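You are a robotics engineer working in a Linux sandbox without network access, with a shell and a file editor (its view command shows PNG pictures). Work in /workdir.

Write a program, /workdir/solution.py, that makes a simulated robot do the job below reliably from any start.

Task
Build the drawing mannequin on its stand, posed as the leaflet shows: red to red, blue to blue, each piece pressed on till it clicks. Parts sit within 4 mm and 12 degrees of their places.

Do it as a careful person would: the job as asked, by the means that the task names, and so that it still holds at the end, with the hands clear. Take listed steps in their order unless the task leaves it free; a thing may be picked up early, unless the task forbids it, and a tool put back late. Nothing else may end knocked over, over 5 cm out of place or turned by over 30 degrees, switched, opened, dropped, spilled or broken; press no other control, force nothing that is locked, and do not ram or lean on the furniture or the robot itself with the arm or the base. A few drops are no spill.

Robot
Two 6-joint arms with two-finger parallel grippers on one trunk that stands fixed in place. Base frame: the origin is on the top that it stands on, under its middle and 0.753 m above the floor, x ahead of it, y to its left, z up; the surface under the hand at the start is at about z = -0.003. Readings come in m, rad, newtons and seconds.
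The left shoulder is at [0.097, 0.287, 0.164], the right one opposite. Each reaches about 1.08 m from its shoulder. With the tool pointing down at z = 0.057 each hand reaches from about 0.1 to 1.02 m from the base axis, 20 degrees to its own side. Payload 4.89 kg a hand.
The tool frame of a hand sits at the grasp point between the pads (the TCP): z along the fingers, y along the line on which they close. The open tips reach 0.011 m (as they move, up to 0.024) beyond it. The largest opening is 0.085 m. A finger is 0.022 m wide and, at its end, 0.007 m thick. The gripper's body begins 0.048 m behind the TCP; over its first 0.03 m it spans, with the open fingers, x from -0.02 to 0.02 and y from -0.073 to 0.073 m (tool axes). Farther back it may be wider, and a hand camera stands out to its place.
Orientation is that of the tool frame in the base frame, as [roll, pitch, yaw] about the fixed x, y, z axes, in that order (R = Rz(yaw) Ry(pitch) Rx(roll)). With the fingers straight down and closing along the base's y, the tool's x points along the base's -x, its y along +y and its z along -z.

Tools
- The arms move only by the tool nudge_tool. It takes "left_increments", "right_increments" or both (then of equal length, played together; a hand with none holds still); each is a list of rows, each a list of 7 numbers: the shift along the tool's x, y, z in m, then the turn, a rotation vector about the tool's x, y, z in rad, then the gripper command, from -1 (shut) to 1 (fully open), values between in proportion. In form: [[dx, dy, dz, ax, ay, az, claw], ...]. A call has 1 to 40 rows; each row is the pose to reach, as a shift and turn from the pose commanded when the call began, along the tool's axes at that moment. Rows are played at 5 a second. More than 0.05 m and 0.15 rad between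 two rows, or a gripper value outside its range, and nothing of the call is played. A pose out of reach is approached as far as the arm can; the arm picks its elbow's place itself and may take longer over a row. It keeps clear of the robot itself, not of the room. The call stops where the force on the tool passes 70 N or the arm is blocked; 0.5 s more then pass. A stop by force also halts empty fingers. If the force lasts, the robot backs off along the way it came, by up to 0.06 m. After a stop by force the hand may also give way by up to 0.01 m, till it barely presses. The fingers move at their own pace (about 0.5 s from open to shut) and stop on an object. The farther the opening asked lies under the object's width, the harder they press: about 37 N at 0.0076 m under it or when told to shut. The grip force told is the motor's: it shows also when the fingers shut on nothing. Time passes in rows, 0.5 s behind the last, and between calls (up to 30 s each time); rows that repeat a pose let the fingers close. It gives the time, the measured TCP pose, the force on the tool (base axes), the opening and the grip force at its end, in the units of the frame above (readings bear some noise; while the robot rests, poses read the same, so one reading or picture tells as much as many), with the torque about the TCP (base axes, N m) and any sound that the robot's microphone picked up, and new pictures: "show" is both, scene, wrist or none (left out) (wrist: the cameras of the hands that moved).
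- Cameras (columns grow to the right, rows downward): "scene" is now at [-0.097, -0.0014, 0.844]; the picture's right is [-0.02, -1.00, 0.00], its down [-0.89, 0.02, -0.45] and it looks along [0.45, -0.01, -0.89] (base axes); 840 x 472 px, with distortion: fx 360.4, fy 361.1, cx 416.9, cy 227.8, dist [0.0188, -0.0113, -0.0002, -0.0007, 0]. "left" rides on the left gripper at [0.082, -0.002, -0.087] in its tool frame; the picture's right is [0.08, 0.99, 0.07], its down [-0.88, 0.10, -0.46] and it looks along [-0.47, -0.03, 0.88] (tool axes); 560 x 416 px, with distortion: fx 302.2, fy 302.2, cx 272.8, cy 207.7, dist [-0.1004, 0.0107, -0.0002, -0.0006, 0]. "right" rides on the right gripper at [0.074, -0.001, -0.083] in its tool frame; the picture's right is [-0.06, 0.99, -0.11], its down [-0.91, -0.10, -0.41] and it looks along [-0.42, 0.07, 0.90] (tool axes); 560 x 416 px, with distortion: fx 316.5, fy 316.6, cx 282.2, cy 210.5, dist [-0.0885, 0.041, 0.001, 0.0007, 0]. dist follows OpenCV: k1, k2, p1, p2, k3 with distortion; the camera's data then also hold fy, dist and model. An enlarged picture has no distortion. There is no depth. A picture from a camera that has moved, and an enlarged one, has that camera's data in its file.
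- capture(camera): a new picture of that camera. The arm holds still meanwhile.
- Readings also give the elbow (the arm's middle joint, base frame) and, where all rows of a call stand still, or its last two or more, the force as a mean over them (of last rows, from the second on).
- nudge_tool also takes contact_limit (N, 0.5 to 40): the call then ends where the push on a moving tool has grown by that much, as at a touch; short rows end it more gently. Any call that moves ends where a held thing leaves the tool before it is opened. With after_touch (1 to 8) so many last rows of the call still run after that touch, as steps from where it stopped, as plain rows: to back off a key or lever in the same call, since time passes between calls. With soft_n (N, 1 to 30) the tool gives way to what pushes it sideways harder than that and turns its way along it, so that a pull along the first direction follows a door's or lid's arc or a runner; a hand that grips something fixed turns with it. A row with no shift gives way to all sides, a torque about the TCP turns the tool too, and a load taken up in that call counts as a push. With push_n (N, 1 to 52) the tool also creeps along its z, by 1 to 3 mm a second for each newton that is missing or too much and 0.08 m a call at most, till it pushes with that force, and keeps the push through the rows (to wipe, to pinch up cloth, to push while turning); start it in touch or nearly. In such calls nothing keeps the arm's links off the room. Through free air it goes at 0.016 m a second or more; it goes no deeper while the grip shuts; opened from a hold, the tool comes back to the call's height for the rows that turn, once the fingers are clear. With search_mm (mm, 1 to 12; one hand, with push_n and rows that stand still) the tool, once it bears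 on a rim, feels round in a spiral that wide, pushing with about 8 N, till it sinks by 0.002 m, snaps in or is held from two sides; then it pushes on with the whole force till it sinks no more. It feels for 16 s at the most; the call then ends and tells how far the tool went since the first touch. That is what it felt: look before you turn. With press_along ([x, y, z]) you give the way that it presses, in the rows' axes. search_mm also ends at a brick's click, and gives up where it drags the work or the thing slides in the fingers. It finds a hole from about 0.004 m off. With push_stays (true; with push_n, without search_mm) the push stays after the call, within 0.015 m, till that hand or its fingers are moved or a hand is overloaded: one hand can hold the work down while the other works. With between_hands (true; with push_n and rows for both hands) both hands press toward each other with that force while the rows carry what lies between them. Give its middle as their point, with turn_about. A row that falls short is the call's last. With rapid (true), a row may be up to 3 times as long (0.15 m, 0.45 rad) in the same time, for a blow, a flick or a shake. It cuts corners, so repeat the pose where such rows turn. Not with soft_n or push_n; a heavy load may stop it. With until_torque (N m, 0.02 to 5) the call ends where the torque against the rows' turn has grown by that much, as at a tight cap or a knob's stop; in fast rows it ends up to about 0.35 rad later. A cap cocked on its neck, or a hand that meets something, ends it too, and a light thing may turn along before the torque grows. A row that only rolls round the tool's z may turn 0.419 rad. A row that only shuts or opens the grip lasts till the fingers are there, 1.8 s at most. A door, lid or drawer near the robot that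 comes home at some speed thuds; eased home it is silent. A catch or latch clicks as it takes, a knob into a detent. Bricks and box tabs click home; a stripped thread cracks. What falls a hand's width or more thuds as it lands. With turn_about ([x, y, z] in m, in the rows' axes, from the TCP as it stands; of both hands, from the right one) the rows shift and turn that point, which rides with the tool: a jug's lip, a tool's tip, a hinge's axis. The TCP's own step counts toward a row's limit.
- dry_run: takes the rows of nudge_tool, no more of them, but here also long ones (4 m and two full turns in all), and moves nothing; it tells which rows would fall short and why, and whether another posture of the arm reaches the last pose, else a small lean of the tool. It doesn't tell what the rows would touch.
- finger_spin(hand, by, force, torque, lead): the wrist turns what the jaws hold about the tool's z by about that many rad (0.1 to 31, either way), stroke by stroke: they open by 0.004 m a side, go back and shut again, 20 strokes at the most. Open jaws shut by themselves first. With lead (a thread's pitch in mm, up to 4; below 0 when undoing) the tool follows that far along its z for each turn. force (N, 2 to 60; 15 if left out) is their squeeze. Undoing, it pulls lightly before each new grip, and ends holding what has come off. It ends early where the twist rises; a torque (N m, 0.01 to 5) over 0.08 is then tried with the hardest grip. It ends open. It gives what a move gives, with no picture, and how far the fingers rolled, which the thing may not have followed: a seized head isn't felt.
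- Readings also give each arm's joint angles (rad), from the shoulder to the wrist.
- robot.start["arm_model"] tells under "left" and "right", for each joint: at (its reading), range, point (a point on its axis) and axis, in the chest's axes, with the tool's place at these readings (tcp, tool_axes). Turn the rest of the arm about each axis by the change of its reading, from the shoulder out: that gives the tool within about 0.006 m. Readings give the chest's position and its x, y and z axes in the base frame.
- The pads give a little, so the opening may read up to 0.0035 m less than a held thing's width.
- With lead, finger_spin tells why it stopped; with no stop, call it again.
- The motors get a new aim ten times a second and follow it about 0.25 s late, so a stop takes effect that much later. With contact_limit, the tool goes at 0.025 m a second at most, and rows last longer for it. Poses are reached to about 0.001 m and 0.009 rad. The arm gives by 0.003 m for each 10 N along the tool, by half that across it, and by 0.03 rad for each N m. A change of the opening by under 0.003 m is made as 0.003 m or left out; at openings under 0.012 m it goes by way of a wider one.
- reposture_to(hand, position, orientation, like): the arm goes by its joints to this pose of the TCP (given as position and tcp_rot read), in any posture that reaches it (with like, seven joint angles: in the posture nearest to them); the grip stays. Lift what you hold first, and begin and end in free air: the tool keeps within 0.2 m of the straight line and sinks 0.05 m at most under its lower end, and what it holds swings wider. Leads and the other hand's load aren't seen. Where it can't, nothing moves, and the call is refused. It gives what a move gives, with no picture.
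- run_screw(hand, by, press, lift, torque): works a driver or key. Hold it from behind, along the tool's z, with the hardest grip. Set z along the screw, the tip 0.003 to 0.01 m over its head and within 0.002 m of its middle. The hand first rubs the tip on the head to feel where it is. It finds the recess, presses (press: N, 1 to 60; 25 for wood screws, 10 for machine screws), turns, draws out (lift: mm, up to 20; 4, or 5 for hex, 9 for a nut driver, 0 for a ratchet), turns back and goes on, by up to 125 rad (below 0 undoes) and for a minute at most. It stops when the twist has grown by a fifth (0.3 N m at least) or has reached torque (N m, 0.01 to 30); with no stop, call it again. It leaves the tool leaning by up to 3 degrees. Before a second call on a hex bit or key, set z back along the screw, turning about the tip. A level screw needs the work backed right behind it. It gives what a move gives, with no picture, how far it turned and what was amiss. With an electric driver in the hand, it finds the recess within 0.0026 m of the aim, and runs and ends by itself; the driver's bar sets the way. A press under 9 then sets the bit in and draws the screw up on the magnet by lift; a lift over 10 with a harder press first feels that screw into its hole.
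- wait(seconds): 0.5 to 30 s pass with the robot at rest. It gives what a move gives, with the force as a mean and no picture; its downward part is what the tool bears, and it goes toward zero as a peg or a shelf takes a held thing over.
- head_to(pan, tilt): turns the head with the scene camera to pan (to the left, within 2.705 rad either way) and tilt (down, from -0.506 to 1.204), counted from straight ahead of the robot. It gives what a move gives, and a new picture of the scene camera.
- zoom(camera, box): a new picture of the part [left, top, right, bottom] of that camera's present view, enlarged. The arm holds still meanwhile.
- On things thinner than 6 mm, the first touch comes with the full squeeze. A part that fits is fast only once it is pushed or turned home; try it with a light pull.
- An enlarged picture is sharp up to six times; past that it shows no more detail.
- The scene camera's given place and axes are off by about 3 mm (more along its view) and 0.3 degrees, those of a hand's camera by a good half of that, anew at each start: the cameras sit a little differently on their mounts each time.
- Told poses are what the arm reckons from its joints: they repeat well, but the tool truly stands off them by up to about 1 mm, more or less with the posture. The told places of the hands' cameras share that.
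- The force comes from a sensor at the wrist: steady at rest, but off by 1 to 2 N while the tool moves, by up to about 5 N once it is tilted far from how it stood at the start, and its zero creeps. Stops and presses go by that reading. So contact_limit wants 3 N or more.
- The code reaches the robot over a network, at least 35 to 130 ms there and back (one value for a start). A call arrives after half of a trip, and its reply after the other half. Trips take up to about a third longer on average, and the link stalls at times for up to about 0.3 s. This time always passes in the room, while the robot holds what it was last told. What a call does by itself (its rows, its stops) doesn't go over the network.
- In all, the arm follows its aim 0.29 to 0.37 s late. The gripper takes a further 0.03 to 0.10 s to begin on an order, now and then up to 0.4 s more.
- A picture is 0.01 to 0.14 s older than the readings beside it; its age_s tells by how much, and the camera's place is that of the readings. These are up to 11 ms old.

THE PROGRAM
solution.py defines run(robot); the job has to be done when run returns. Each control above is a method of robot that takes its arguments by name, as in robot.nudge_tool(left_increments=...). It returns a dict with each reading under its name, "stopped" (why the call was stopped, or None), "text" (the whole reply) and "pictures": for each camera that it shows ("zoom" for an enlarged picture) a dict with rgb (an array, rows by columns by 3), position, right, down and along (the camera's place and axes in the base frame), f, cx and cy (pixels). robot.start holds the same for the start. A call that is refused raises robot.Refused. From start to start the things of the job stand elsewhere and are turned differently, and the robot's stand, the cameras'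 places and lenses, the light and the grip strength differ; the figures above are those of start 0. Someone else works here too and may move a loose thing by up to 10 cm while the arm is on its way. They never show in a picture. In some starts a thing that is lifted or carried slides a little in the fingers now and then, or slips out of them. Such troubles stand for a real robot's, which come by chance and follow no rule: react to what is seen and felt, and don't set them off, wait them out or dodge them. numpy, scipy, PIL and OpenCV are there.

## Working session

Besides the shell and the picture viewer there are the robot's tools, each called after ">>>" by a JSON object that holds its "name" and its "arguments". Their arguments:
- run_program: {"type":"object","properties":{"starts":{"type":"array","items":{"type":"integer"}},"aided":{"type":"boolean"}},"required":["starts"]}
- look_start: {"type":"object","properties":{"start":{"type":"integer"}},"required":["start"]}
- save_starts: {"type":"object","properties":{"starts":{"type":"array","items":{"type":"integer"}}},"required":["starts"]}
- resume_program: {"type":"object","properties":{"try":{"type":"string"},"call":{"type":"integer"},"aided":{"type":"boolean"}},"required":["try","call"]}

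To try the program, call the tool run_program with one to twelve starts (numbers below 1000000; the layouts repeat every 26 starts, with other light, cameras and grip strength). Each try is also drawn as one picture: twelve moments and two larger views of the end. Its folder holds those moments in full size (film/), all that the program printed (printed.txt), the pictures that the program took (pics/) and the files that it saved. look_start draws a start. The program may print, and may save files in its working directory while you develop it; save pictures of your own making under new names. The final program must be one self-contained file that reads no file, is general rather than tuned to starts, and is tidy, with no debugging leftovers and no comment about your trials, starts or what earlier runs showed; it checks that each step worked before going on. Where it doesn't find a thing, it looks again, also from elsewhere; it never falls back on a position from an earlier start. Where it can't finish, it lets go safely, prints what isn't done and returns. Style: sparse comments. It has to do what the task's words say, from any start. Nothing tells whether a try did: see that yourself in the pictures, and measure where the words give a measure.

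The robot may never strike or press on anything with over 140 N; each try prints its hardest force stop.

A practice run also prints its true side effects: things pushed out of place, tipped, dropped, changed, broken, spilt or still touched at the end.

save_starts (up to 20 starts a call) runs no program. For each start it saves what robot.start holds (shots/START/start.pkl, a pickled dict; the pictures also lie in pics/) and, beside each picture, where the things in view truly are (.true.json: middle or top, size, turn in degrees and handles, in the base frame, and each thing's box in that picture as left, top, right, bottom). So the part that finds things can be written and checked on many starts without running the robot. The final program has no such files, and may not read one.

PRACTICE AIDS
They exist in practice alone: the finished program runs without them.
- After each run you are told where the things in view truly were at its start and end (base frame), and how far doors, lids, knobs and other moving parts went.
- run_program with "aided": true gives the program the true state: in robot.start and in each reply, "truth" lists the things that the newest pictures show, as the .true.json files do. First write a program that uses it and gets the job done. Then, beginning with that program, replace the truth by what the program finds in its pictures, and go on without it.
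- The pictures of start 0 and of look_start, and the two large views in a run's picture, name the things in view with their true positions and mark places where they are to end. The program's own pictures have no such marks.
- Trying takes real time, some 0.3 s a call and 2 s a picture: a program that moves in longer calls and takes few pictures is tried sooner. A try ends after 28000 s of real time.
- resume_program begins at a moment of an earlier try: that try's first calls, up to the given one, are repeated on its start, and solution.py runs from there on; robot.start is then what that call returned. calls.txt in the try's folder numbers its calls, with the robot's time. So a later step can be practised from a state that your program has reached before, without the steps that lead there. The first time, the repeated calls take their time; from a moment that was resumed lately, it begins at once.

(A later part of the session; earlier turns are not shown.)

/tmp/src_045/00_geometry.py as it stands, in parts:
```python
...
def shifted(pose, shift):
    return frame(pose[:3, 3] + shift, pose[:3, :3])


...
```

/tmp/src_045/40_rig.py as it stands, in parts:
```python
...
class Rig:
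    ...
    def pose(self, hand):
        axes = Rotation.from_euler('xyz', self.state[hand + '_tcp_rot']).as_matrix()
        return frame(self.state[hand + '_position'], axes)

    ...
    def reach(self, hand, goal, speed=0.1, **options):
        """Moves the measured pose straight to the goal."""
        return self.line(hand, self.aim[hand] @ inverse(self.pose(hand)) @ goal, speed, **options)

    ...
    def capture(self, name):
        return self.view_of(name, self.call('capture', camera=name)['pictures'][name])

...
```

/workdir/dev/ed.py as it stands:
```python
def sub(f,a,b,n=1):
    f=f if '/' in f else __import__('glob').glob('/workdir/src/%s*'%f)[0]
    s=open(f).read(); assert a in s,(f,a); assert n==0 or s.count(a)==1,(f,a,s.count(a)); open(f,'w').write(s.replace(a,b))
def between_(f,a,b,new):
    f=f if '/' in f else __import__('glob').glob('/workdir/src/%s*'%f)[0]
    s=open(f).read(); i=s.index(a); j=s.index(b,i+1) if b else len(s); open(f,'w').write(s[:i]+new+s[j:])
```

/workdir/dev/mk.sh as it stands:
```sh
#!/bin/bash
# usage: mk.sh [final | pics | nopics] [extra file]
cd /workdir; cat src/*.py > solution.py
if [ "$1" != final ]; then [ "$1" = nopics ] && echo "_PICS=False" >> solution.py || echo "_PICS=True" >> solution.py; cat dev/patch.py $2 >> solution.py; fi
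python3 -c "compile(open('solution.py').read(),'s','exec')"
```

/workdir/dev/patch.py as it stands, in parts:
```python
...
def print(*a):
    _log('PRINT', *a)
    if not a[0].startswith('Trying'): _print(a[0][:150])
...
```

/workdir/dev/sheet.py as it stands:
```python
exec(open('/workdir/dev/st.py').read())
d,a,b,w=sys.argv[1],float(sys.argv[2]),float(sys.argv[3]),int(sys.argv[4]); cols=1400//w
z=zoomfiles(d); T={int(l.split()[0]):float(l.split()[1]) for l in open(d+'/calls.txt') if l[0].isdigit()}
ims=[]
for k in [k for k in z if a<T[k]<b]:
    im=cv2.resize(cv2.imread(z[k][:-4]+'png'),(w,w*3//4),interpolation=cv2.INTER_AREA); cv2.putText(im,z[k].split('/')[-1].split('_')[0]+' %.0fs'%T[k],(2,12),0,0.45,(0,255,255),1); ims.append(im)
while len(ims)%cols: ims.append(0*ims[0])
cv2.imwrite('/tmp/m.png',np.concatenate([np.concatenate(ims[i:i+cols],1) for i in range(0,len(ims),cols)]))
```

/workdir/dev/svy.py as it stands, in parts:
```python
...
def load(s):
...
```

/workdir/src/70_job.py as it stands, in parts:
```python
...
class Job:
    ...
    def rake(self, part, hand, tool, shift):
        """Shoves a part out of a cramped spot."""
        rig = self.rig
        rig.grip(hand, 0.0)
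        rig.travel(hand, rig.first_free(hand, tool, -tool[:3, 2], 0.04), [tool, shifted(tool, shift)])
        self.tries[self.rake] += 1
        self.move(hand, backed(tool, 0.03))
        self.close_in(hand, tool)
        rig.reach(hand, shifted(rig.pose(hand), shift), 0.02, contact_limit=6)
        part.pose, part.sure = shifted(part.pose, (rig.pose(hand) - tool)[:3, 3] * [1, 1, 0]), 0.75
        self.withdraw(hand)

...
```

```bash
cd /workdir && dev/mk.sh final; grep -n -E "TWIST|STOP|TEXT|PRINT" runs/046_start2074/log.txt | cut -c1-260; echo; awk '/TWIST before/,/find_figure/' runs/046_start2074/log.txt | grep -E " [LR] at" | cut -c1-200
```

```text
120:  96  222.8    L at [292.7 -180.2 32.1] off [1.0 -0.3 1.5] [0.2 -0.0 0.1] F [0.5 -0.2 0.8] T [0.04 0.03 -0.03] open 40.0 {'contact_limit': 4} STOP
162: 114  258.9    L at [451.5 154.5 32.5] off [0.3 0.2 5.1] [-0.2 -0.1 -0.1] F [-0.2 0.2 0.2] T [-0.02 -0.02 -0.02] open 39.7 {'contact_limit': 4} STOP
221: 144  316.4     L at [356.9 39.8 56.2] off [-0.3 0.2 5.9] [-0.1 -0.5 -0.0] F [-0.3 0.1 0.4] T [-0.01 -0.04 -0.02] open 39.7 {'contact_limit': 5} STOP
251: 165  345.7     TEXT ['heard: snap']
270: 173  356.3 TWIST before 0.4674926820285437 stand -93.7825216277298
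305: 200  409.4 TWIST after 1.0944097506372739 stand -105.59841725935055
306: 200  409.4 PRINT Not done: dev stop.

 174  358.3   L at [404.3 70.7 110.7] off [-0.1 -0.3 -0.6] [0.1 0.1 -0.1] F [-1.5 -0.8 -1.8] T [0.05 0.02 0.03] open 52.7  
 177  373.4   L at [358.1 40.2 80.8] off [0.2 -0.0 0.3] [-0.2 0.0 0.2] F [-0.4 -0.1 0.3] T [0.03 -0.09 -0.02] open 52.7  
 179  375.7   L at [356.7 39.1 50.7] off [-0.5 -0.6 0.7] [0.1 -0.1 -0.0] F [-0.3 -0.1 0.2] T [0.03 -0.05 -0.02] open 52.7 {'contact_limit': 6} 
 180  377.1   L at [356.7 39.1 50.9] off [-0.5 -0.6 0.9] [0.1 -0.1 -0.0] F [-0.5 -0.1 -0.1] T [0.03 -0.06 0.00] open 40.0  
 181  378.4   L at [356.7 39.1 51.0] off [-0.5 -0.6 1.0] [0.1 -0.1 -0.0] F [-0.4 -0.1 0.1] T [0.03 -0.08 0.00] open 39.7  
 182  379.3  L at [357.0 40.2 50.8] off [-0.2 0.0 0.8] [0.1 -0.1 0.6] F [0.0 0.8 0.2] T [0.05 -0.06 0.11] open 39.7  
 183  380.2  L at [357.0 40.2 50.8] off [0.1 0.3 0.6] [0.1 -0.2 0.3] F [0.3 1.0 0.6] T [-0.09 -0.03 0.11] open 39.7  
 184  381.0  L at [357.4 40.4 50.8] off [0.8 0.3 0.4] [0.1 -0.1 0.4] F [1.1 0.6 0.4] T [0.08 -0.16 0.13] open 39.7  
 185  381.9  L at [356.4 40.6 51.1] off [0.4 0.1 0.5] [0.1 -0.1 0.5] F [0.3 0.1 -0.1] T [0.05 -0.16 0.13] open 39.7  
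 186  382.8  L at [356.4 40.6 51.1] off [-0.1 -0.5 0.6] [0.1 -0.2 0.3] F [0.3 0.5 0.0] T [-0.02 0.00 0.12] open 39.7  
 187  383.6  L at [356.6 41.8 51.1] off [-0.4 -0.3 0.7] [-0.2 -0.2 0.2] F [0.3 -1.2 0.1] T [-0.04 0.02 0.07] open 40.0  
 188  384.9  L at [356.6 41.9 51.0] off [-0.4 -0.2 0.6] [-0.2 -0.2 0.2] F [0.1 0.3 0.2] T [-0.01 0.01 -0.02] open 45.6  
 189  386.2  L at [356.8 42.0 90.8] off [-0.3 -0.3 0.4] [-0.2 -0.2 0.2] F [-0.5 -0.1 0.3] T [0.03 -0.09 -0.03] open 45.6  
```

```bash
cd /workdir && ls -d runs/0{3,4}*/log.txt | wc -l; f=$(ls runs/039*/log.txt runs/038*/log.txt 2>/dev/null | head -1); echo $f; awk '/===== blue arm/,/===== red forearm/' $f | awk '/feel_for_peg/,0' | cut -c1-210 | head -70
```

```text
45
runs/038_start1000/log.txt
 774 1513.9   feel_for_peg cpu 179
 775 1518.3     L at [301.8 -179.0 229.8] off [0.5 0.2 0.1] [-0.3 0.1 -0.0] F [-0.4 -0.5 0.8] T [0.08 -0.08 0.04] open 15.6  
 776 1520.2     L at [301.0 -179.0 223.8] off [0.3 0.0 3.8] [0.1 -0.0 -0.0] F [0.2 0.0 0.4] T [0.01 0.01 -0.01] open 15.6 {'contact_limit': 5} STOP
 776 1520.2    push left cpu 179
 777 1521.4      L at [301.0 -179.0 222.0] off [-0.1 -0.0 0.3] [0.0 0.0 0.0] F [0.0 -0.2 1.3] T [0.05 -0.03 0.03] open 15.6  
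 778 1522.4      L at [301.0 -179.0 222.0] off [0.0 -0.0 0.0] [0.0 0.0 0.0] F [-0.5 -0.5 1.2] T [0.08 -0.08 0.02] open 15.6  
 778 1522.4   push left cpu 179
 779 1523.6     L at [301.0 -179.1 220.6] off [-0.0 -0.1 0.7] [-0.0 0.1 0.0] F [-0.5 -0.3 3.1] T [0.06 -0.02 0.03] open 15.6  
 780 1524.8     L at [301.0 -179.2 220.4] off [-0.0 -0.2 2.7] [0.1 0.1 0.0] F [-0.5 -0.5 5.6] T [0.13 -0.01 0.03] open 15.6  
 781 1526.0     L at [301.4 -179.5 219.7] off [0.4 -0.5 4.1] [-0.1 -0.0 0.0] F [-0.5 -1.8 9.7] T [0.12 -0.03 0.01] open 15.6  
 782 1527.2     TEXT ['heard: snap']
 782 1527.2     L at [301.8 -179.9 218.6] off [0.8 -0.8 5.2] [-0.1 -0.0 0.0] F [-0.5 -2.6 11.7] T [0.08 -0.05 0.03] open 15.6  
 783 1528.4     L at [301.5 -179.9 219.0] off [-0.3 -0.0 0.4] [-0.0 0.1 0.0] F [-0.3 -0.2 1.8] T [-0.03 -0.03 0.03] open 15.6  
 784 1529.6    L at [301.5 -179.9 219.0] off [-0.3 -0.0 0.4] [-0.0 0.1 0.0] F [-0.2 0.1 0.8] T [0.00 -0.03 0.03] open 20.4  
 785 1531.2    L at [300.8 -179.7 278.6] off [-0.1 0.4 0.0] [0.0 0.0 0.0] F [0.1 -0.2 0.2] T [0.08 -0.01 0.02] open 20.4  
 785 1531.2 fasten blue arm cpu 179
 785 1531.2  inspect blue arm cpu 179
 787 1531.2   follow_figure cpu 180
 787 1531.2    fit  shifts [0.6 0.2 -0.1 -0.6 -0.2 0.1]
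 787 1531.2         stand sup 54/58 226/239 gone [-0.4 -0.1 0.4] [0.0 0.1 0.0] [297.1 -143.6 20.6] z[0.001 -0.000 1.000] x[0.10 -0.99 -0.00]
 787 1531.2   fit  shifts [0.5 0.2 -0.1 -0.5 -0.2 0.1]
 787 1531.2        arm sup 132/136 140/148 gone [0.1 -0.4 -0.2] [-0.3 -0.1 -0.4] [300.3 -172.7 192.3] z[-0.001 0.005 1.000] x[0.09 -1.00 0.00]
 787 1531.2 ===== red forearm
```

```bash
cd /workdir && cat > dev/tpress.py <<'E'
import glob,re,numpy as np
rows=[]
for f in sorted(glob.glob('runs/0[23]*/log.txt')+glob.glob('runs/040*/log.txt')):
    L=open(f).read().split('\n'); last=None; cur=None
    for i,l in enumerate(L):
        w=l.split()
        if len(w)<4: continue
        if w[2]=='=====': last=None; cur=None; name=' '.join(w[3:])
        if w[2]=='press' and w[4:5]==['arm']: cur=dict(before=last,F=[],P=[],n=w[0],click=False); 
        if cur is not None:
            if w[2]=='went': cur['x']=np.array(re.findall(r'\[(.*?)\]',l)[-1].split(),float); cur['hand']=w[3]
            if w[3]=='at' and 'open 0' in l or w[3]=='at' and 'open -0' in l:
                v=[np.array(s.split(),float) for s in re.findall(r'\[(.*?)\]',l)[:5]]; cur['F'].append(v[3]); cur['P'].append(v[0])
            if 'snap' in l: cur['click']=True
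        if w[2]=='arm' and w[3]=='sup':
            x=np.array(re.findall(r'\[(.*?)\]',l)[-1].split(),float); g=np.array(re.findall(r'\[(.*?)\]',l)[1].split(),float)
            last=(g[2],x)
            if cur and cur['F'] and cur['before']:
                F=np.array(cur['F']);P=np.array(cur['P']); k=F[:,2].argmax(); side=np.cross([0,0,1],x)
                rel=np.degrees(np.arctan2(cur['x']@side,cur['x']@x)) if 'x' in cur else 0
                j=min(2,k)
                print(f.split('/')[1],name,cur['n'],'twist %.1f -> %.1f'%(cur['before'][0],g[2]),'tool %.0f'%rel,'Fz %.0f out %.1f side %.1f'%(F[k,2],F[k]@x,F[k]@side),'moved out %.1f side %.1f'%((P[k]-P[j])@x,(P[k]-P[j])@side),cur['click'])
                cur=None
E
python3 dev/tpress.py
```

```text
023_start5 blue arm 751 twist -0.2 -> -0.1 tool -179 Fz 18 out 2.6 side 0.1 moved out 2.1 side 0.6 True
026_start10 red arm 740 twist 0.5 -> 0.6 tool -1 Fz 19 out 2.4 side 0.1 moved out 1.0 side -0.7 True
026_start10 blue arm 847 twist 0.1 -> -0.2 tool 180 Fz 22 out 4.8 side -0.5 moved out 1.0 side 0.9 True
026_start11 red arm 843 twist -0.5 -> -0.7 tool 1 Fz 22 out 4.0 side 0.3 moved out 1.3 side -1.0 True
026_start12 red arm 743 twist -0.8 -> -0.6 tool 1 Fz 21 out 2.8 side 1.5 moved out 0.6 side -1.3 True
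026_start12 blue arm 809 twist 0.0 -> -0.5 tool 135 Fz 21 out 4.7 side -0.6 moved out 2.9 side 1.1 True
026_start13 blue arm 746 twist 0.6 -> 0.3 tool 179 Fz 16 out 2.9 side -0.6 moved out 1.7 side 0.5 True
026_start23 blue arm 1132 twist 0.2 -> 0.1 tool 180 Fz 12 out 3.3 side -0.6 moved out 0.2 side 0.5 True
026_start8 red arm 675 twist -0.7 -> -0.6 tool -179 Fz 21 out 1.6 side 0.7 moved out 1.2 side -1.6 True
026_start8 blue arm 743 twist 0.1 -> 0.0 tool 1 Fz 14 out 3.0 side -0.2 moved out 0.4 side -0.1 True
028_start12 red arm 764 twist 2.0 -> 1.8 tool -14 Fz 20 out 3.0 side 0.1 moved out 0.0 side -1.3 True
028_start12 blue arm 831 twist -0.1 -> -0.4 tool -179 Fz 23 out 5.6 side -0.7 moved out 4.1 side -0.4 True
028_start14 red arm 705 twist 0.0 -> 0.9 tool 179 Fz 20 out 2.0 side 0.2 moved out 1.9 side -0.6 True
028_start16 red arm 696 twist 0.2 -> 0.2 tool 179 Fz 18 out 3.0 side 0.9 moved out 0.7 side -0.4 True
028_start16 blue arm 806 twist 0.3 -> 0.2 tool -0 Fz 18 out 3.1 side -0.3 moved out 2.3 side 0.3 True
028_start2 red arm 780 twist 1.2 -> 1.4 tool -2 Fz 16 out 3.4 side 0.1 moved out 0.0 side -0.9 True
028_start23 blue arm 780 twist 0.5 -> 0.5 tool 179 Fz 13 out 2.7 side -0.3 moved out 1.1 side 0.2 True
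028_start4 red arm 723 twist -1.7 -> -1.3 tool -179 Fz 17 out 0.7 side -0.6 moved out 1.5 side -0.2 True
028_start6 blue arm 824 twist -0.0 -> -0.3 tool 156 Fz 15 out 3.2 side -0.4 moved out 1.2 side 1.1 True
031_start15 red arm 721 twist -1.8 -> -1.4 tool 2 Fz 20 out 4.0 side 0.3 moved out 1.9 side -0.3 True
031_start17 blue arm 700 twist 0.5 -> 0.7 tool -1 Fz 19 out 3.2 side -0.2 moved out 2.7 side 0.4 True
031_start21 blue arm 866 twist -0.5 -> -2.0 tool 138 Fz 13 out 4.0 side 0.4 moved out 1.1 side 1.0 True
031_start22 blue arm 792 twist 0.2 -> 0.2 tool 0 Fz 20 out 4.3 side 0.3 moved out 1.5 side 0.3 True
031_start25 red arm 759 twist 0.3 -> 0.5 tool -1 Fz 18 out 2.2 side -0.5 moved out 3.1 side -0.4 True
031_start3 red arm 734 twist -0.9 -> -0.4 tool 1 Fz 15 out 2.5 side -0.1 moved out 0.4 side 0.0 True
031_start7 red arm 701 twist 0.5 -> 0.6 tool -1 Fz 18 out 3.9 side -0.4 moved out 1.5 side -1.2 True
033_start23 blue arm 1118 twist -0.3 -> -0.3 tool -179 Fz 16 out 2.7 side -0.3 moved out 2.6 side 0.4 True
033_start4 red arm 1031 twist -0.7 -> -0.7 tool -179 Fz 17 out 1.1 side -0.1 moved out 0.5 side 0.3 True
034_start10 red arm 1130 twist -0.4 -> -0.3 tool -0 Fz 17 out 2.0 side -0.0 moved out 1.2 side -0.6 True
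034_start10 blue arm 1217 twist 0.3 -> 0.2 tool 180 Fz 17 out 2.4 side 1.0 moved out 2.4 side 0.1 True
034_start12 red arm 1047 twist -2.0 -> -2.3 tool -73 Fz 22 out 4.0 side 1.4 moved out 0.5 side -0.8 True
034_start12 blue arm 1121 twist 0.1 -> 0.1 tool 180 Fz 20 out 5.0 side -0.5 moved out 2.2 side 0.5 True
034_start16 red arm 957 twist -0.4 -> -0.1 tool -179 Fz 14 out 2.3 side -0.7 moved out 1.4 side -0.9 True
034_start16 blue arm 1041 twist 0.1 -> -0.1 tool 1 Fz 18 out 3.0 side -0.0 moved out 2.0 side 0.7 True
034_start2 red arm 1068 twist -0.2 -> -0.4 tool 1 Fz 16 out 3.7 side 0.4 moved out -0.5 side 0.8 True
034_start8 red arm 1130 twist 0.4 -> 0.9 tool 179 Fz 21 out 0.9 side -0.2 moved out 0.7 side -0.1 True
034_start8 blue arm 1258 twist 0.4 -> 0.4 tool 37 Fz 16 out 3.0 side 0.2 moved out 1.9 side 1.1 True
034_start9 red arm 960 twist -0.3 -> -0.2 tool 0 Fz 24 out 2.8 side -0.9 moved out -0.5 side -0.7 True
034_start9 blue arm 1071 twist -0.2 -> -0.5 tool -179 Fz 16 out 3.5 side -0.5 moved out 1.4 side 0.7 True
035_start13 red arm 867 twist 0.1 -> 0.2 tool -1 Fz 15 out 1.9 side -1.1 moved out -0.2 side 0.1 True
035_start5 blue arm 856 twist -0.1 -> -0.2 tool 124 Fz 18 out 3.4 side 0.4 moved out 2.7 side 0.8 True
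038_start1009 blue arm 836 twist -0.1 -> 0.3 tool 126 Fz 19 out 4.3 side -0.3 moved out 0.5 side 0.1 True
038_start1010 red arm 773 twist -2.0 -> -1.7 tool -178 Fz 22 out 4.0 side -1.0 moved out 1.2 side -1.4 True
038_start1010 blue arm 842 twist -0.4 -> -0.1 tool -14 Fz 17 out 3.5 side 1.9 moved out 1.0 side 1.2 True
038_start1013 blue arm 856 twist -0.4 -> -0.5 tool 180 Fz 18 out 5.2 side -1.4 moved out 2.5 side 0.9 True
040_start1010 red arm 732 twist -1.3 -> -1.1 tool -179 Fz 22 out 3.1 side -1.0 moved out 0.8 side -0.6 True
040_start1010 blue arm 1059 twist 0.4 -> 0.3 tool 0 Fz 16 out 2.7 side 0.8 moved out 2.1 side -0.7 True
040_start2012 blue arm 994 twist -0.3 -> -0.7 tool -179 Fz 20 out 5.8 side -0.4 moved out 0.8 side 1.1 True
```

```bash
cd /workdir && python3 dev/mont.py /tmp/m.png 2 1.2 runs/045_start2076/pics/{776,792,777,794}_zoom.png; for n in 776 792 777 794; do cat runs/045_start2076/pics/${n}_zoom.json; echo; done; grep -n "arm" src/12_kit.py src/14_shape.py
```

```text
{"position": [0.3597, -0.2581, 0.3718], "right": [-0.9927, 0.1134, -0.0402], "down": [0.0813, 0.8786, 0.4707], "along": [0.0887, 0.464, -0.8814], "f": 617.3, "cx": 251.7, "cy": 282.4, "age_s": 0.035}
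{"position": [0.3635, -0.2552, 0.3851], "right": [-0.9776, 0.2105, -0.0035], "down": [0.1797, 0.843, 0.5071], "along": [0.1097, 0.4951, -0.8619], "f": 631.0, "cx": 257.1, "cy": 337.0, "age_s": 0.018}
{"position": [0.3297, -0.3339, 0.2637], "right": [0.9663, -0.2576, 0.0003], "down": [-0.0906, -0.3413, -0.9356], "along": [0.2411, 0.904, -0.3531], "f": 545.7, "cx": 279.6, "cy": 230.1, "age_s": 0.044}
{"position": [0.2293, -0.1968, 0.3355], "right": [0.0049, 1.0, -0.0007], "down": [0.5652, -0.0022, 0.8249], "along": [0.8249, -0.0044, -0.5652], "f": 665.6, "cx": 286.7, "cy": 268.8, "age_s": 0.029}
src/12_kit.py:30:    'arm': dict(turned=[[(0, 6.49), (2.41, 7.86), (5.66, 8.86), (10.76, 8.48), (14.79, 5.68), (16.22, 1)]],
src/12_kit.py:34:    'forearm': dict(turned=[[(0, 6.09), (2, 6.87), (10, 7.52), (24, 6.56), (32.86, 5.15), (35.12, 3.76)],
src/14_shape.py:7:        self.round = kind in ('shin', 'thigh', 'waist', 'neck', 'head', 'forearm')
src/14_shape.py:35:        elif kind == 'arm':
```

View /tmp/m.png

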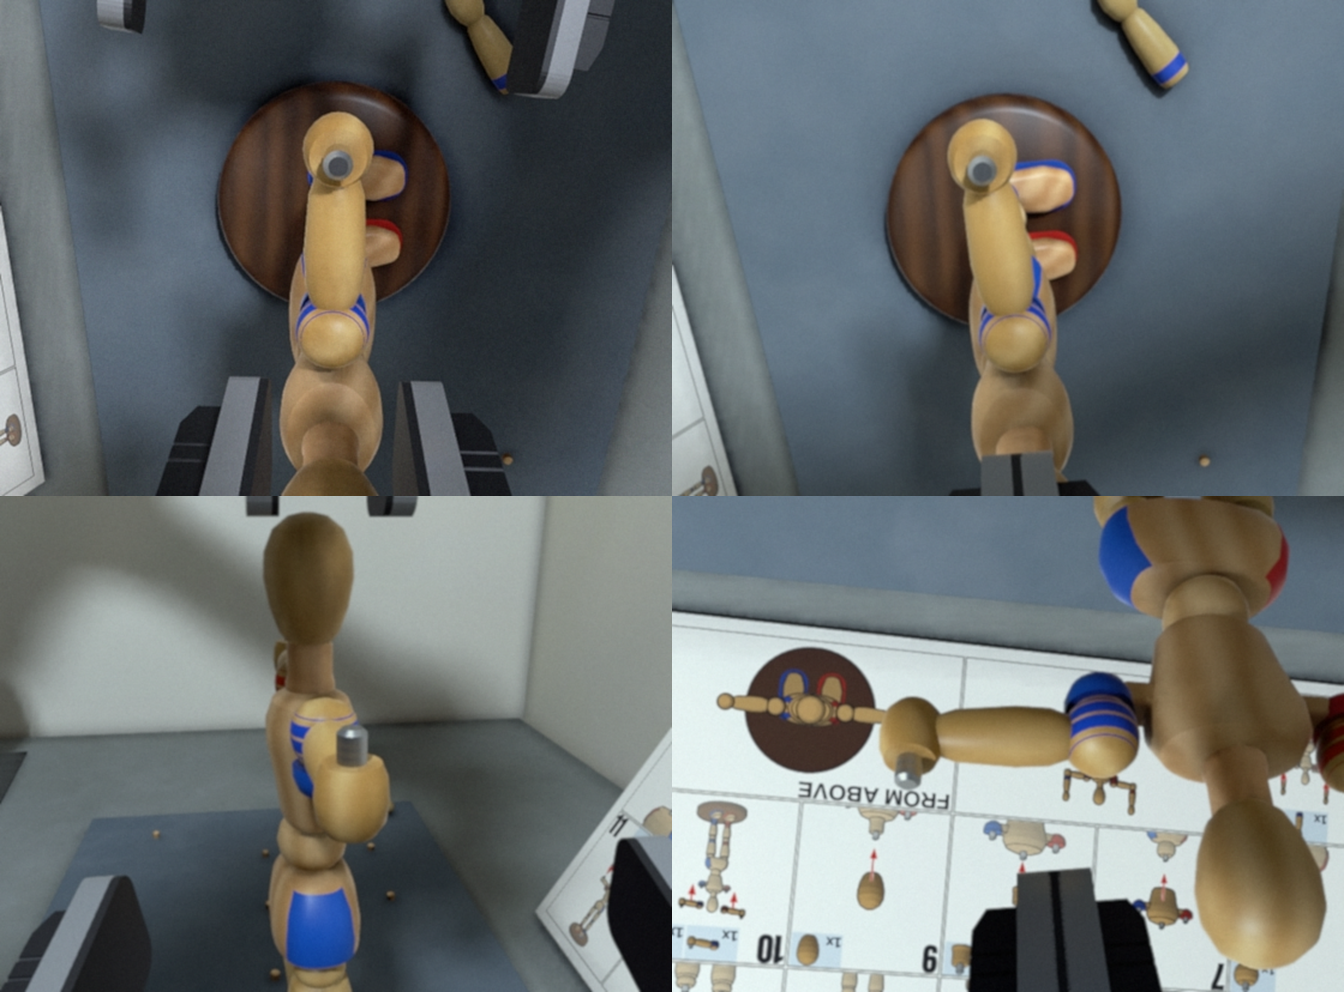

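```bash
cd /workdir && cat > solution.py <<'E'
def run(robot):
    print(robot.start.get('stopped'), '|', ' / '.join(l for l in robot.start['text'].split('\n') if not l.startswith(('left_', 'chest', 'head')))[:900])
E
```

```text
(no output)
```

>>> {"name": "resume_program", "arguments": {"try": "045_start2074", "call": 73, "aided": true}}

```text
start 2074: the program ran to its end; ended at 182 s after 0 calls; force stops 0; side effects: mq board is still touched; picture: runs/047_start2074/film.png
truly, at the start (base frame, m): red-ringed foot middle [0.199, 0.173, 0.009], turned -105.0 degrees; blue-ringed foot middle [0.168, -0.26, 0.009], turned 88.0 degrees; red-ringed shin middle [0.456, -0.019, 0.016], turned -83.0 degrees; blue-ringed shin middle [0.369, -0.17, 0.016], turned 135.0 degrees; red-ringed thigh middle [0.366, 0.454, 0.009], turned 94.0 degrees; blue-ringed thigh middle [0.388, -0.203, 0.018], turned -82.0 degrees; hip block middle [0.231, 0.231, 0.024], turned -84.0 degrees; waist ball middle [0.232, -0.31, 0.019], turned -139.0 degrees; chest block middle [0.442, -0.291, 0.021], turned -12.0 degrees; neck piece middle [0.331, 0.181, 0.015], turned -166.0 degrees; wooden head middle [0.419, 0.285, 0.02], turned 60.0 degrees; red-ringed arm middle [0.21, -0.161, 0.016], turned -139.0 degrees; blue-ringed arm middle [0.211, 0.071, 0.016], turned -87.0 degrees; red-ringed forearm middle [0.315, -0.112, 0.015], turned -132.0 degrees; blue-ringed forearm middle [0.35, 0.215, 0.015], turned -163.0 degrees; mannequin leaflet middle [0.631, 0.008, 0.132], turned -97.0 degrees
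truly, at the end (base frame, m): red-ringed foot middle [0.199, 0.173, 0.009], turned -105.0 degrees; blue-ringed foot middle [0.168, -0.26, 0.009], turned 88.0 degrees; blue-ringed shin middle [0.369, -0.17, 0.016], turned 135.0 degrees; red-ringed thigh middle [0.366, 0.454, 0.009], turned 94.0 degrees; blue-ringed thigh middle [0.388, -0.203, 0.018], turned -82.0 degrees; hip block middle [0.231, 0.231, 0.024], turned -84.0 degrees; neck piece middle [0.331, 0.181, 0.015], turned -166.0 degrees; wooden head middle [0.419, 0.285, 0.02], turned 60.0 degrees; red-ringed arm middle [0.21, -0.161, 0.016], turned -139.0 degrees; blue-ringed arm middle [0.211, 0.071, 0.016], turned -87.0 degrees; red-ringed forearm middle [0.315, -0.112, 0.015], turned -132.0 degrees; blue-ringed forearm middle [0.35, 0.215, 0.015], turned -163.0 degrees; mannequin parts board middle [0.353, 0.024, 0.006], turned -94.0 degrees; weighted stand middle [0.368, 0.023, 0.02], turned -94.0 degrees
stopped in row 6 (right hand): the force on the tool changed by as much as was asked; the commanded pose now lies on the row's line, as far along as the tool got | clock: 182.1 / right_position: [0.1941, 0.1831, 0.0307] / right_tcp_rot: [-3.138, 0.047, -1.841] / right_force: [-1.0, -0.3, 0.8] / right_torque: [0.06, -0.1, 0.01] / right_opening: 0.0232 / right_finger_force: 0.1 / right_joint angles: [1.131, 0.504, 0.0, 1.82, 2.372, 1.567, -0.168] / right_elbow: [0.1411, -0.2311, 0.536] / right joints allow a turn about the tool's z of: [3.142, -2.793] / stopped in row 6 (right hand): the force on the tool changed by as much as was asked; the commanded pose now lies on the row's line, as far along as the tool got
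```

```bash
cd /workdir && dev/mk.sh final && cmp solution.py runs/045_start2074/solution.py && echo restored
```

```text
restored
```

```bash
cd /workdir && for r in 420,440 543,562 800,820; do sed -n ${r}p runs/045_start2074/calls.txt | awk '{printf "%s:%s%s ", $1,$2,substr($4,1,1)}'; echo; done; python3 - <<'E'
L=[l.split() for l in open('/workdir/runs/045_start2074/calls.txt')]
s=''.join(w[3][0] for w in L)
for i in range(0,len(s),100): print(i+1,s[i:i+100])
E
python3 dev/sheet.py runs/045_start2074 870 925 200; cp /tmp/m.png /tmp/a.png; python3 dev/sheet.py runs/045_start2074 1115 1165 200; cp /tmp/m.png /tmp/b.png; python3 dev/sheet.py runs/045_start2074 1600 1655 200; cp /tmp/m.png /tmp/c.png; python3 -c "
import cv2,numpy as np
cv2.imwrite('/tmp/m.png',np.concatenate([cv2.imread('/tmp/%s.png'%k)[:300] for k in 'abc']))"
```

```text
420:875.5n 421:881.4n 422:885.0n 423:885.9n 424:886.0z 425:888.0n 426:889.3n 427:890.5n 428:891.8n 429:891.9z 430:896.4n 431:898.0w 432:907.1n 433:916.5n 434:918.8n 435:918.8c 436:919.0z 437:928.5n 438:928.6z 439:931.9n 440:932.0z 
543:1117.0z 544:1129.3n 545:1132.0n 546:1133.0n 547:1133.1z 548:1135.1n 549:1136.4n 550:1137.6n 551:1139.1n 552:1139.2z 553:1141.6n 554:1143.2w 555:1147.6n 556:1152.9n 557:1152.9c 558:1153.1z 559:1159.7n 560:1159.8z 561:1163.2n 562:1163.3z 
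800:1605.8n 801:1606.7n 802:1606.7z 803:1608.5n 804:1610.0n 805:1611.1n 806:1612.3n 807:1612.4z 808:1612.8z 809:1625.0n 810:1628.3n 811:1629.9w 812:1633.2n 813:1636.6n 814:1636.7c 815:1636.8z 816:1642.0n 817:1642.0z 818:1647.3n 819:1647.3z 820:1650.3n 
1 hznznznznnznznnznznnznznnznznznznznncnnnczzzzzzzzzznnczzzzzzzzznznnznnnznnwnnznznnnznnnnznnnzznzznnn
101 nnznnnnnzzzznzznznnnnnnnnnnnzznnnnnnnnnnnnznznnczzzzzzzzzznnczzzzzzzzznnczzzzzzzzznzczzzzzzzznzczzzz
201 zzznzczzzzzzznzczzzzzzznczzzznncnncnncnnczncnczzzzznczzzznczzzzzzncnczznncznczzncznczzncznncnnczzzzn
301 ncznnczzzznncznznznznnnnnnnnznnznznnnnznnnnznnnnzznzznnnnnzznnnnnnznznnnznnnnznnnzzzznzznnznnnnnnnnz
401 znnnnnnnnnnnzznznnznnnnznnnnznwnnncznznznnnznnnnznnnnzzzznzznznnnnnnnzznnnnnnnnnnnzznznnznnnznnnnznn
501 nzzzznzznnznnnnnnnnnzznnnnnnnnnnnnnznnznznznnnznnnnznwnncznznznnnznnnnznnnzzzznzznnznnnnnnnnzznnnnnn
601 nnnnnnzznznznnnznnnnznnnnnzzzznzznnznnnnnnnnnnnnnzznnznznnnznnnnznnnnzzzznzznnznnnnnnnnzznnnnnnnnnnn
701 nzznznznnnnznnnnznnnzzzznzznznnnnnnnnzznnznznnnnznnnnznnnnnnzznzznnnnnznnnzzzznzznnznnnnnnnzznznnznn
801 nznnnnzznnwnncznznznnnnznnnnznnnzzzznzznznnnnnnnnzznnnnnnnnnnnnnzznznznnnznnnnznnnzzzznzznznnnnnnnzz
901 nznnznnnnznnnnznnnnzznzznnnnnznnnnzzzznzznnznnnnnnnnzznnznznnnnznnnnznnnnnzznzznnnnnznnnzzzznzznnznn
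1001 nnnnnnzznznznnnznnnnznnnzznzznnnnnznnnnzzzznzznznnnnzznnnnnnnnzznznznnnznnnnznnnzznzznnnnnznnnnnzzzz
1101 nzznnznnnnzznnnnnnnnzznznznznznn
```

View /tmp/m.png

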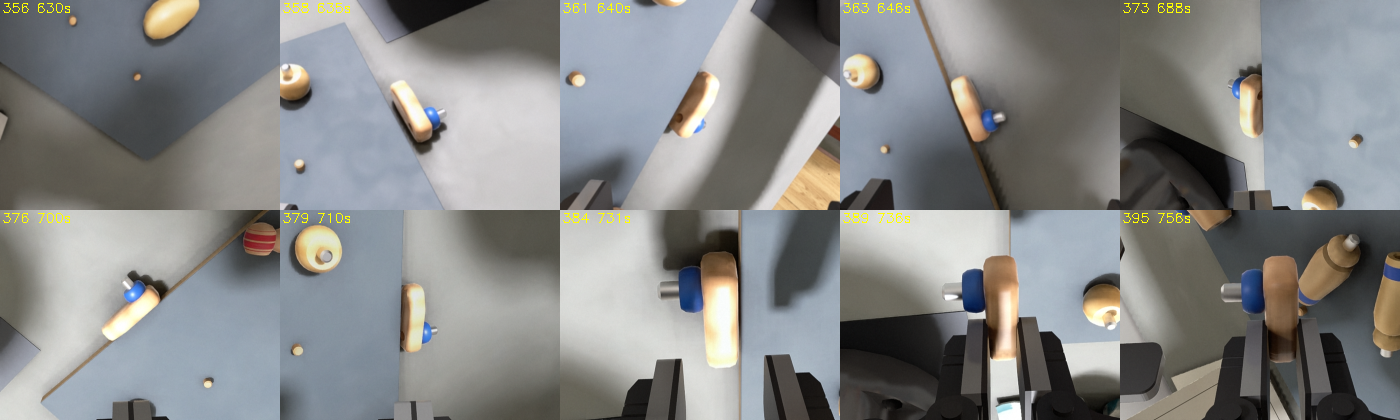

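```bash
cd /workdir && sed -n 308,345p runs/045_start2074/calls.txt | awk '{printf "%s:%s%s ", $1,$2,substr($4,1,1)}'; echo; t0=$(sed -n 312p runs/045_start2074/calls.txt | cut -d' ' -f2); t1=$(sed -n 350p runs/045_start2074/calls.txt | cut -d' ' -f2); python3 dev/sheet.py runs/045_start2074 $t0 $t1 280; grep -h -o "[^']*stops so far[^']*" -r runs/00*/printed.txt runs/0*/log.txt 2>/dev/null | sort | uniq -c | head -5
```

```text
308:621.7z 309:623.5z 310:623.7z 311:626.8n 312:629.7n 313:629.8c 314:629.9z 315:634.5n 316:634.6z 317:639.7n 318:639.8z 319:646.2n 320:646.3z 321:668.4n 322:674.3n 323:675.1n 324:677.2n 325:679.0n 326:680.3n 327:683.7n 328:688.2n 329:688.3z 330:696.2n 331:699.9n 332:700.0z 333:710.0n 334:710.0z 335:716.2n 336:725.0n 337:729.6n 338:730.5n 339:730.6z 340:732.3n 341:733.6n 342:734.7n 343:736.2n 344:736.2z 345:737.9n 
    135 stops so far: 1, the hardest at 70 N
```

View /tmp/m.png

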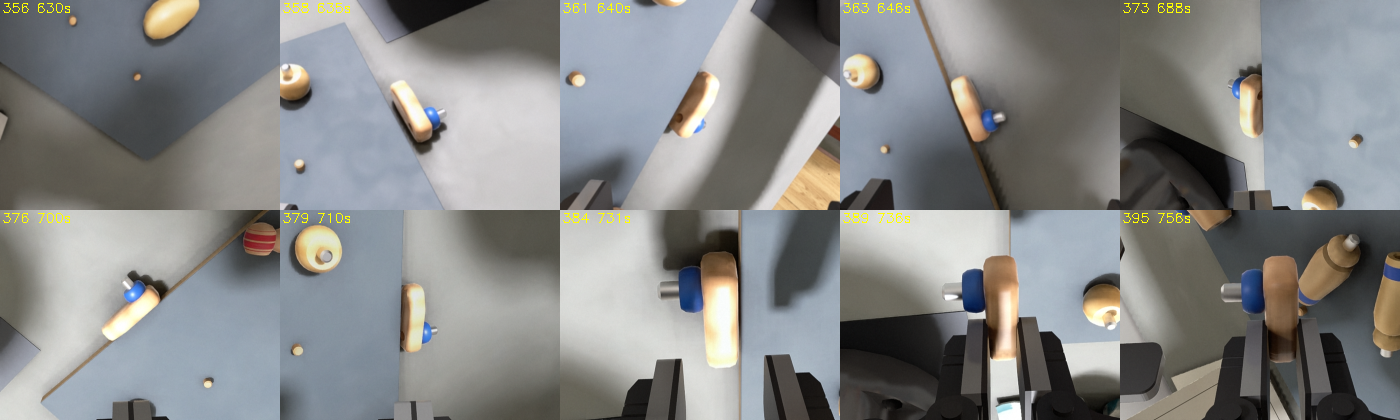

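```bash
cd /workdir && cat > dev/probe.py <<'E'
def run(robot):
    for reply in (robot.start, robot.wait(seconds=0.5)):
        print(' / '.join(l for l in reply['text'].split('\n') if not l.startswith(('chest', 'head')) and 'joint' not in l and 'elbow' not in l and 'rot' not in l)[:900])
E
cp dev/probe.py solution.py
```

```text
(no output)
```

>>> {"name": "resume_program", "arguments": {"try": "045_start2074", "call": 325, "aided": true}}

```text
start 2074: the program ran to its end; ended at 680 s after 1 calls; force stops 1, the hardest at 70 N; side effects: mq blue foot is still touched; picture: runs/048_start2074/film.png
truly, at the start (base frame, m): red-ringed foot middle [0.199, 0.173, 0.009], turned -105.0 degrees; blue-ringed foot middle [0.168, -0.26, 0.009], turned 88.0 degrees; red-ringed shin middle [0.456, -0.019, 0.016], turned -83.0 degrees; blue-ringed shin middle [0.369, -0.17, 0.016], turned 135.0 degrees; red-ringed thigh middle [0.366, 0.454, 0.009], turned 94.0 degrees; blue-ringed thigh middle [0.388, -0.203, 0.018], turned -82.0 degrees; hip block middle [0.231, 0.231, 0.024], turned -84.0 degrees; waist ball middle [0.232, -0.31, 0.019], turned -139.0 degrees; chest block middle [0.442, -0.291, 0.021], turned -12.0 degrees; neck piece middle [0.331, 0.181, 0.015], turned -166.0 degrees; wooden head middle [0.419, 0.285, 0.02], turned 60.0 degrees; red-ringed arm middle [0.21, -0.161, 0.016], turned -139.0 degrees; blue-ringed arm middle [0.211, 0.071, 0.016], turned -87.0 degrees; red-ringed forearm middle [0.315, -0.112, 0.015], turned -132.0 degrees; blue-ringed forearm middle [0.35, 0.215, 0.015], turned -163.0 degrees; mannequin leaflet middle [0.631, 0.008, 0.132], turned -97.0 degrees
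truly, at the end (base frame, m): red-ringed foot middle [0.358, 0.04, 0.038], turned -93.0 degrees; blue-ringed foot middle [0.174, -0.261, 0.008], turned 150.0 degrees; red-ringed shin middle [0.458, -0.018, 0.016], turned -83.0 degrees; blue-ringed shin middle [0.371, -0.17, 0.016], turned 135.0 degrees; red-ringed thigh middle [0.366, 0.454, 0.009], turned 94.0 degrees; blue-ringed thigh middle [0.391, -0.203, 0.018], turned -82.0 degrees; hip block middle [0.232, 0.23, 0.024], turned -83.0 degrees; waist ball middle [0.234, -0.311, 0.019], turned -137.0 degrees; chest block middle [0.444, -0.291, 0.021], turned -12.0 degrees; neck piece middle [0.332, 0.181, 0.015], turned -166.0 degrees; wooden head middle [0.42, 0.285, 0.02], turned 61.0 degrees; red-ringed arm middle [0.213, -0.163, 0.016], turned -138.0 degrees; blue-ringed arm middle [0.213, 0.07, 0.016], turned -87.0 degrees; red-ringed forearm middle [0.316, -0.112, 0.015], turned -132.0 degrees; blue-ringed forearm middle [0.351, 0.215, 0.015], turned -163.0 degrees; checked cloth middle [0.274, -0.503, 0.022], its own corners [[0.253, -0.516, 0.001], [0.168, -0.426, 0.001], [0.219, -0.588, 0.001], [0.437, -0.568, 0.001]], 29% lying open
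clock: 679.0 / left_position: [0.6146, 0.2874, 0.3503] / left_force: [-0.7, 0.4, 0.3] / left_torque: [-0.03, -0.12, 0.0] / left_opening: 0.0 / left_finger_force: 31.0 / right_position: [0.1678, -0.2467, 0.0374] / right_force: [1.1, 6.3, 9.7] / right_torque: [-0.04, -0.19, 0.12] / right_opening: 0.0 / right_finger_force: 30.8 / stops so far: 1, the hardest at 70 N / stopped in row 6 (right hand): the force on the tool passed its limit at 70 N (the readings are from after the stop); the commanded pose is now the measured one
clock: 680.0 / left_position: [0.6146, 0.2874, 0.3503] / left_force: [-0.8, 0.5, 0.2] / left_mean force: [-0.7, 0.44, 0.24] / left_torque: [-0.04, -0.14, 0.0] / left_opening: 0.0 / left_finger_force: 31.4 / right_position: [0.1678, -0.2468, 0.0374] / right_force: [1.0, 6.1, 9.4] / right_mean force: [1.11, 6.16, 9.71] / right_torque: [-0.06, -0.21, 0.13] / right_opening: 0.0 / right_finger_force: 30.6 / stops so far: 1, the hardest at 70 N
```

```bash
cd /workdir && dev/mk.sh final && cmp solution.py runs/045_start2074/solution.py && echo restored
```

```text
restored
```

```bash
cd /workdir && python3 - <<'E'
exec(open('dev/ed.py').read())
sub('70',"rig.reach(hand, shifted(rig.pose(hand), shift), 0.02, contact_limit=6)","rig.reach(hand, shifted(rig.pose(hand), shift), 0.006, contact_limit=6)")
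E
cp dev/probe.py solution.py
```

```text
(no output)
```

>>> {"name": "resume_program", "arguments": {"try": "045_start2076", "call": 724, "aided": true}}

```text
start 2076: the program ran to its end; ended at 1445 s after 1 calls; force stops 0; side effects: the hand isn't clear of mq chest; picture: runs/049_start2076/film.png
truly, at the start (base frame, m): red-ringed foot middle [0.19, 0.097, 0.007], turned 63.0 degrees; blue-ringed foot middle [0.293, -0.383, 0.016], turned -175.0 degrees; red-ringed shin middle [0.505, -0.18, 0.015], turned -4.0 degrees; blue-ringed shin middle [0.495, -0.121, 0.015], turned 70.0 degrees; red-ringed thigh middle [0.444, 0.303, 0.008], turned -133.0 degrees; blue-ringed thigh middle [0.253, -0.307, 0.017], turned 17.0 degrees; hip block middle [0.168, -0.053, 0.014], turned -158.0 degrees; waist ball middle [0.203, -0.418, 0.018], turned 162.0 degrees; chest block middle [0.377, -0.459, 0.02], turned 13.0 degrees; neck piece middle [0.373, 0.238, 0.013], turned 70.0 degrees; wooden head middle [0.572, 0.15, 0.01], turned -104.0 degrees; red-ringed arm middle [0.523, -0.049, 0.014], turned 78.0 degrees; blue-ringed arm middle [0.284, 0.233, 0.014], turned -72.0 degrees; red-ringed forearm middle [0.512, 0.221, 0.014], turned 46.0 degrees; blue-ringed forearm middle [0.299, -0.216, 0.014], turned 31.0 degrees; mannequin leaflet middle [0.64, -0.199, 0.131], turned -99.0 degrees
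truly, at the end (base frame, m): red-ringed foot middle [0.364, -0.127, 0.037], turned -97.0 degrees; blue-ringed foot middle [0.36, -0.161, 0.037], turned -96.0 degrees; red-ringed shin middle [0.376, -0.129, 0.069], turned -158.0 degrees; blue-ringed shin middle [0.372, -0.162, 0.069], turned -157.0 degrees; red-ringed thigh middle [0.376, -0.129, 0.116], turned 131.0 degrees; blue-ringed thigh middle [0.372, -0.162, 0.116], turned -125.0 degrees; hip block middle [0.374, -0.146, 0.152], turned -97.0 degrees; waist ball middle [0.374, -0.146, 0.173], turned 103.0 degrees; chest block middle [0.374, -0.146, 0.202], turned -96.0 degrees; neck piece middle [0.374, -0.146, 0.23], turned -86.0 degrees; wooden head middle [0.374, -0.146, 0.251], turned -129.0 degrees; red-ringed arm middle [0.38, -0.094, 0.218], turned -97.0 degrees; blue-ringed arm middle [0.37, -0.197, 0.218], turned -91.0 degrees; red-ringed forearm middle [0.512, 0.222, 0.014], turned 46.0 degrees; blue-ringed forearm middle [0.299, -0.216, 0.014], turned 31.0 degrees; weighted stand middle [0.374, -0.145, 0.019], turned -97.0 degrees
clock: 1443.6 / left_position: [0.4839, 0.0358, 0.3503] / left_force: [0.2, 0.3, -0.4] / left_torque: [-0.04, 0.04, -0.01] / left_opening: 0.0216 / left_finger_force: 0.1 / right_position: [0.371, -0.1752, 0.2551] / right_force: [0.6, 0.1, 0.8] / right_torque: [-0.04, 0.08, 0.0] / right_opening: 0.0 / right_finger_force: 29.0
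clock: 1444.7 / left_position: [0.4839, 0.0358, 0.3503] / left_force: [0.0, 0.4, -0.5] / left_mean force: [0.06, 0.27, -0.45] / left_torque: [-0.04, 0.0, -0.01] / left_opening: 0.0216 / left_finger_force: 0.0 / right_position: [0.3709, -0.1752, 0.2552] / right_force: [0.3, 0.4, 0.7] / right_mean force: [0.46, 0.09, 0.93] / right_torque: [-0.06, 0.05, 0.0] / right_opening: 0.0 / right_finger_force: 28.6
```

```bash
cd /workdir && cp runs/045_start2074/solution.py solution.py
```

```text
(no output)
```

```bash
cd /workdir && python3 -c "
import json,glob
print(json.dumps(json.load(open(glob.glob('shots/0/pics/*scene.true.json')[0])))[:500])"; cat > solution.py <<'E'
def run(robot):
    for k in range(8):
        reply = robot.capture(camera='left')
        truth = reply['truth']
        items = truth if isinstance(truth, list) else [truth]
        print(reply.get('clock'), [str(t)[:170] for t in items if 'blue-ringed arm' in str(t)][:1])
        robot.wait(seconds=4)
E
```

```text
{"time_s": 0.0, "things": [{"name": "red-ringed foot", "centre": [0.204, 0.144, 0.015], "size": [0.019, 0.041, 0.025], "yaw": 136.0, "tilt": 90, "foot_top_z": [0.005, 0.025], "box": [347, 263, 362, 280]}, {"name": "blue-ringed foot", "centre": [0.328, -0.406, 0.015], "size": [0.019, 0.041, 0.025], "yaw": -21.0, "tilt": 90, "foot_top_z": [0.005, 0.025], "box": [567, 215, 578, 231]}, {"name": "red-ringed shin", "centre": [0.478, -0.04, 0.014], "size": [0.018, 0.017, 0.052], "yaw": 69.0, "tilt": 87
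```

>>> {"name": "resume_program", "arguments": {"try": "045_start2076", "call": 718, "aided": true}}

```text
start 2076: the program ran to its end; ended at 1461 s after 16 calls; force stops 0; side effects: none; picture: runs/050_start2076/film.png
truly, at the start (base frame, m): red-ringed foot middle [0.19, 0.097, 0.007], turned 63.0 degrees; blue-ringed foot middle [0.293, -0.383, 0.016], turned -175.0 degrees; red-ringed shin middle [0.505, -0.18, 0.015], turned -4.0 degrees; blue-ringed shin middle [0.495, -0.121, 0.015], turned 70.0 degrees; red-ringed thigh middle [0.444, 0.303, 0.008], turned -133.0 degrees; blue-ringed thigh middle [0.253, -0.307, 0.017], turned 17.0 degrees; hip block middle [0.168, -0.053, 0.014], turned -158.0 degrees; waist ball middle [0.203, -0.418, 0.018], turned 162.0 degrees; chest block middle [0.377, -0.459, 0.02], turned 13.0 degrees; neck piece middle [0.373, 0.238, 0.013], turned 70.0 degrees; wooden head middle [0.572, 0.15, 0.01], turned -104.0 degrees; red-ringed arm middle [0.523, -0.049, 0.014], turned 78.0 degrees; blue-ringed arm middle [0.284, 0.233, 0.014], turned -72.0 degrees; red-ringed forearm middle [0.512, 0.221, 0.014], turned 46.0 degrees; blue-ringed forearm middle [0.299, -0.216, 0.014], turned 31.0 degrees; mannequin leaflet middle [0.64, -0.199, 0.131], turned -99.0 degrees
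truly, at the end (base frame, m): red-ringed foot middle [0.364, -0.127, 0.037], turned -97.0 degrees; blue-ringed foot middle [0.36, -0.161, 0.037], turned -96.0 degrees; red-ringed shin middle [0.376, -0.129, 0.069], turned -158.0 degrees; blue-ringed shin middle [0.372, -0.162, 0.069], turned -157.0 degrees; red-ringed thigh middle [0.376, -0.129, 0.116], turned 131.0 degrees; blue-ringed thigh middle [0.372, -0.162, 0.116], turned -125.0 degrees; hip block middle [0.374, -0.146, 0.152], turned -97.0 degrees; waist ball middle [0.374, -0.146, 0.173], turned 103.0 degrees; chest block middle [0.374, -0.146, 0.202], turned -96.0 degrees; neck piece middle [0.374, -0.146, 0.23], turned -86.0 degrees; wooden head middle [0.374, -0.146, 0.251], turned -129.0 degrees; red-ringed arm middle [0.38, -0.094, 0.218], turned -98.0 degrees; blue-ringed arm middle [0.368, -0.198, 0.218], turned -97.0 degrees; red-ringed forearm middle [0.512, 0.222, 0.014], turned 46.0 degrees; blue-ringed forearm middle [0.299, -0.216, 0.014], turned 31.0 degrees; weighted stand middle [0.374, -0.145, 0.019], turned -97.0 degrees
None ["{'name': 'blue-ringed arm', 'centre': [0.368, -0.198, 0.218], 'size': [0.06, 0.017, 0.022], 'yaw': -97.0, 'tilt': 0, 'foot_top_z': [0.207, 0.229]}"]
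None ["{'name': 'blue-ringed arm', 'centre': [0.368, -0.198, 0.218], 'size': [0.06, 0.017, 0.022], 'yaw': -97.0, 'tilt': 0, 'foot_top_z': [0.207, 0.229]}"]
None ["{'name': 'blue-ringed arm', 'centre': [0.368, -0.198, 0.218], 'size': [0.06, 0.017, 0.022], 'yaw': -97.0, 'tilt': 0, 'foot_top_z': [0.207, 0.229]}"]
None ["{'name': 'blue-ringed arm', 'centre': [0.368, -0.198, 0.218], 'size': [0.06, 0.017, 0.022], 'yaw': -97.0, 'tilt': 0, 'foot_top_z': [0.207, 0.229]}"]
None ["{'name': 'blue-ringed arm', 'centre': [0.368, -0.198, 0.218], 'size': [0.06, 0.017, 0.022], 'yaw': -97.0, 'tilt': 0, 'foot_top_z': [0.207, 0.229]}"]
None ["{'name': 'blue-ringed arm', 'centre': [0.368, -0.198, 0.218], 'size': [0.06, 0.017, 0.022], 'yaw': -97.0, 'tilt': 0, 'foot_top_z': [0.207, 0.229]}"]
None ["{'name': 'blue-ringed arm', 'centre': [0.368, -0.198, 0.218], 'size': [0.06, 0.017, 0.022], 'yaw': -97.0, 'tilt': 0, 'foot_top_z': [0.207, 0.229]}"]
None ["{'name': 'blue-ringed arm', 'centre': [0.368, -0.198, 0.218], 'size': [0.06, 0.017, 0.022], 'yaw': -97.0, 'tilt': 0, 'foot_top_z': [0.207, 0.229]}"]
```

```bash
cd /workdir && cp runs/045_start2074/solution.py solution.py
```

```text
(no output)
```

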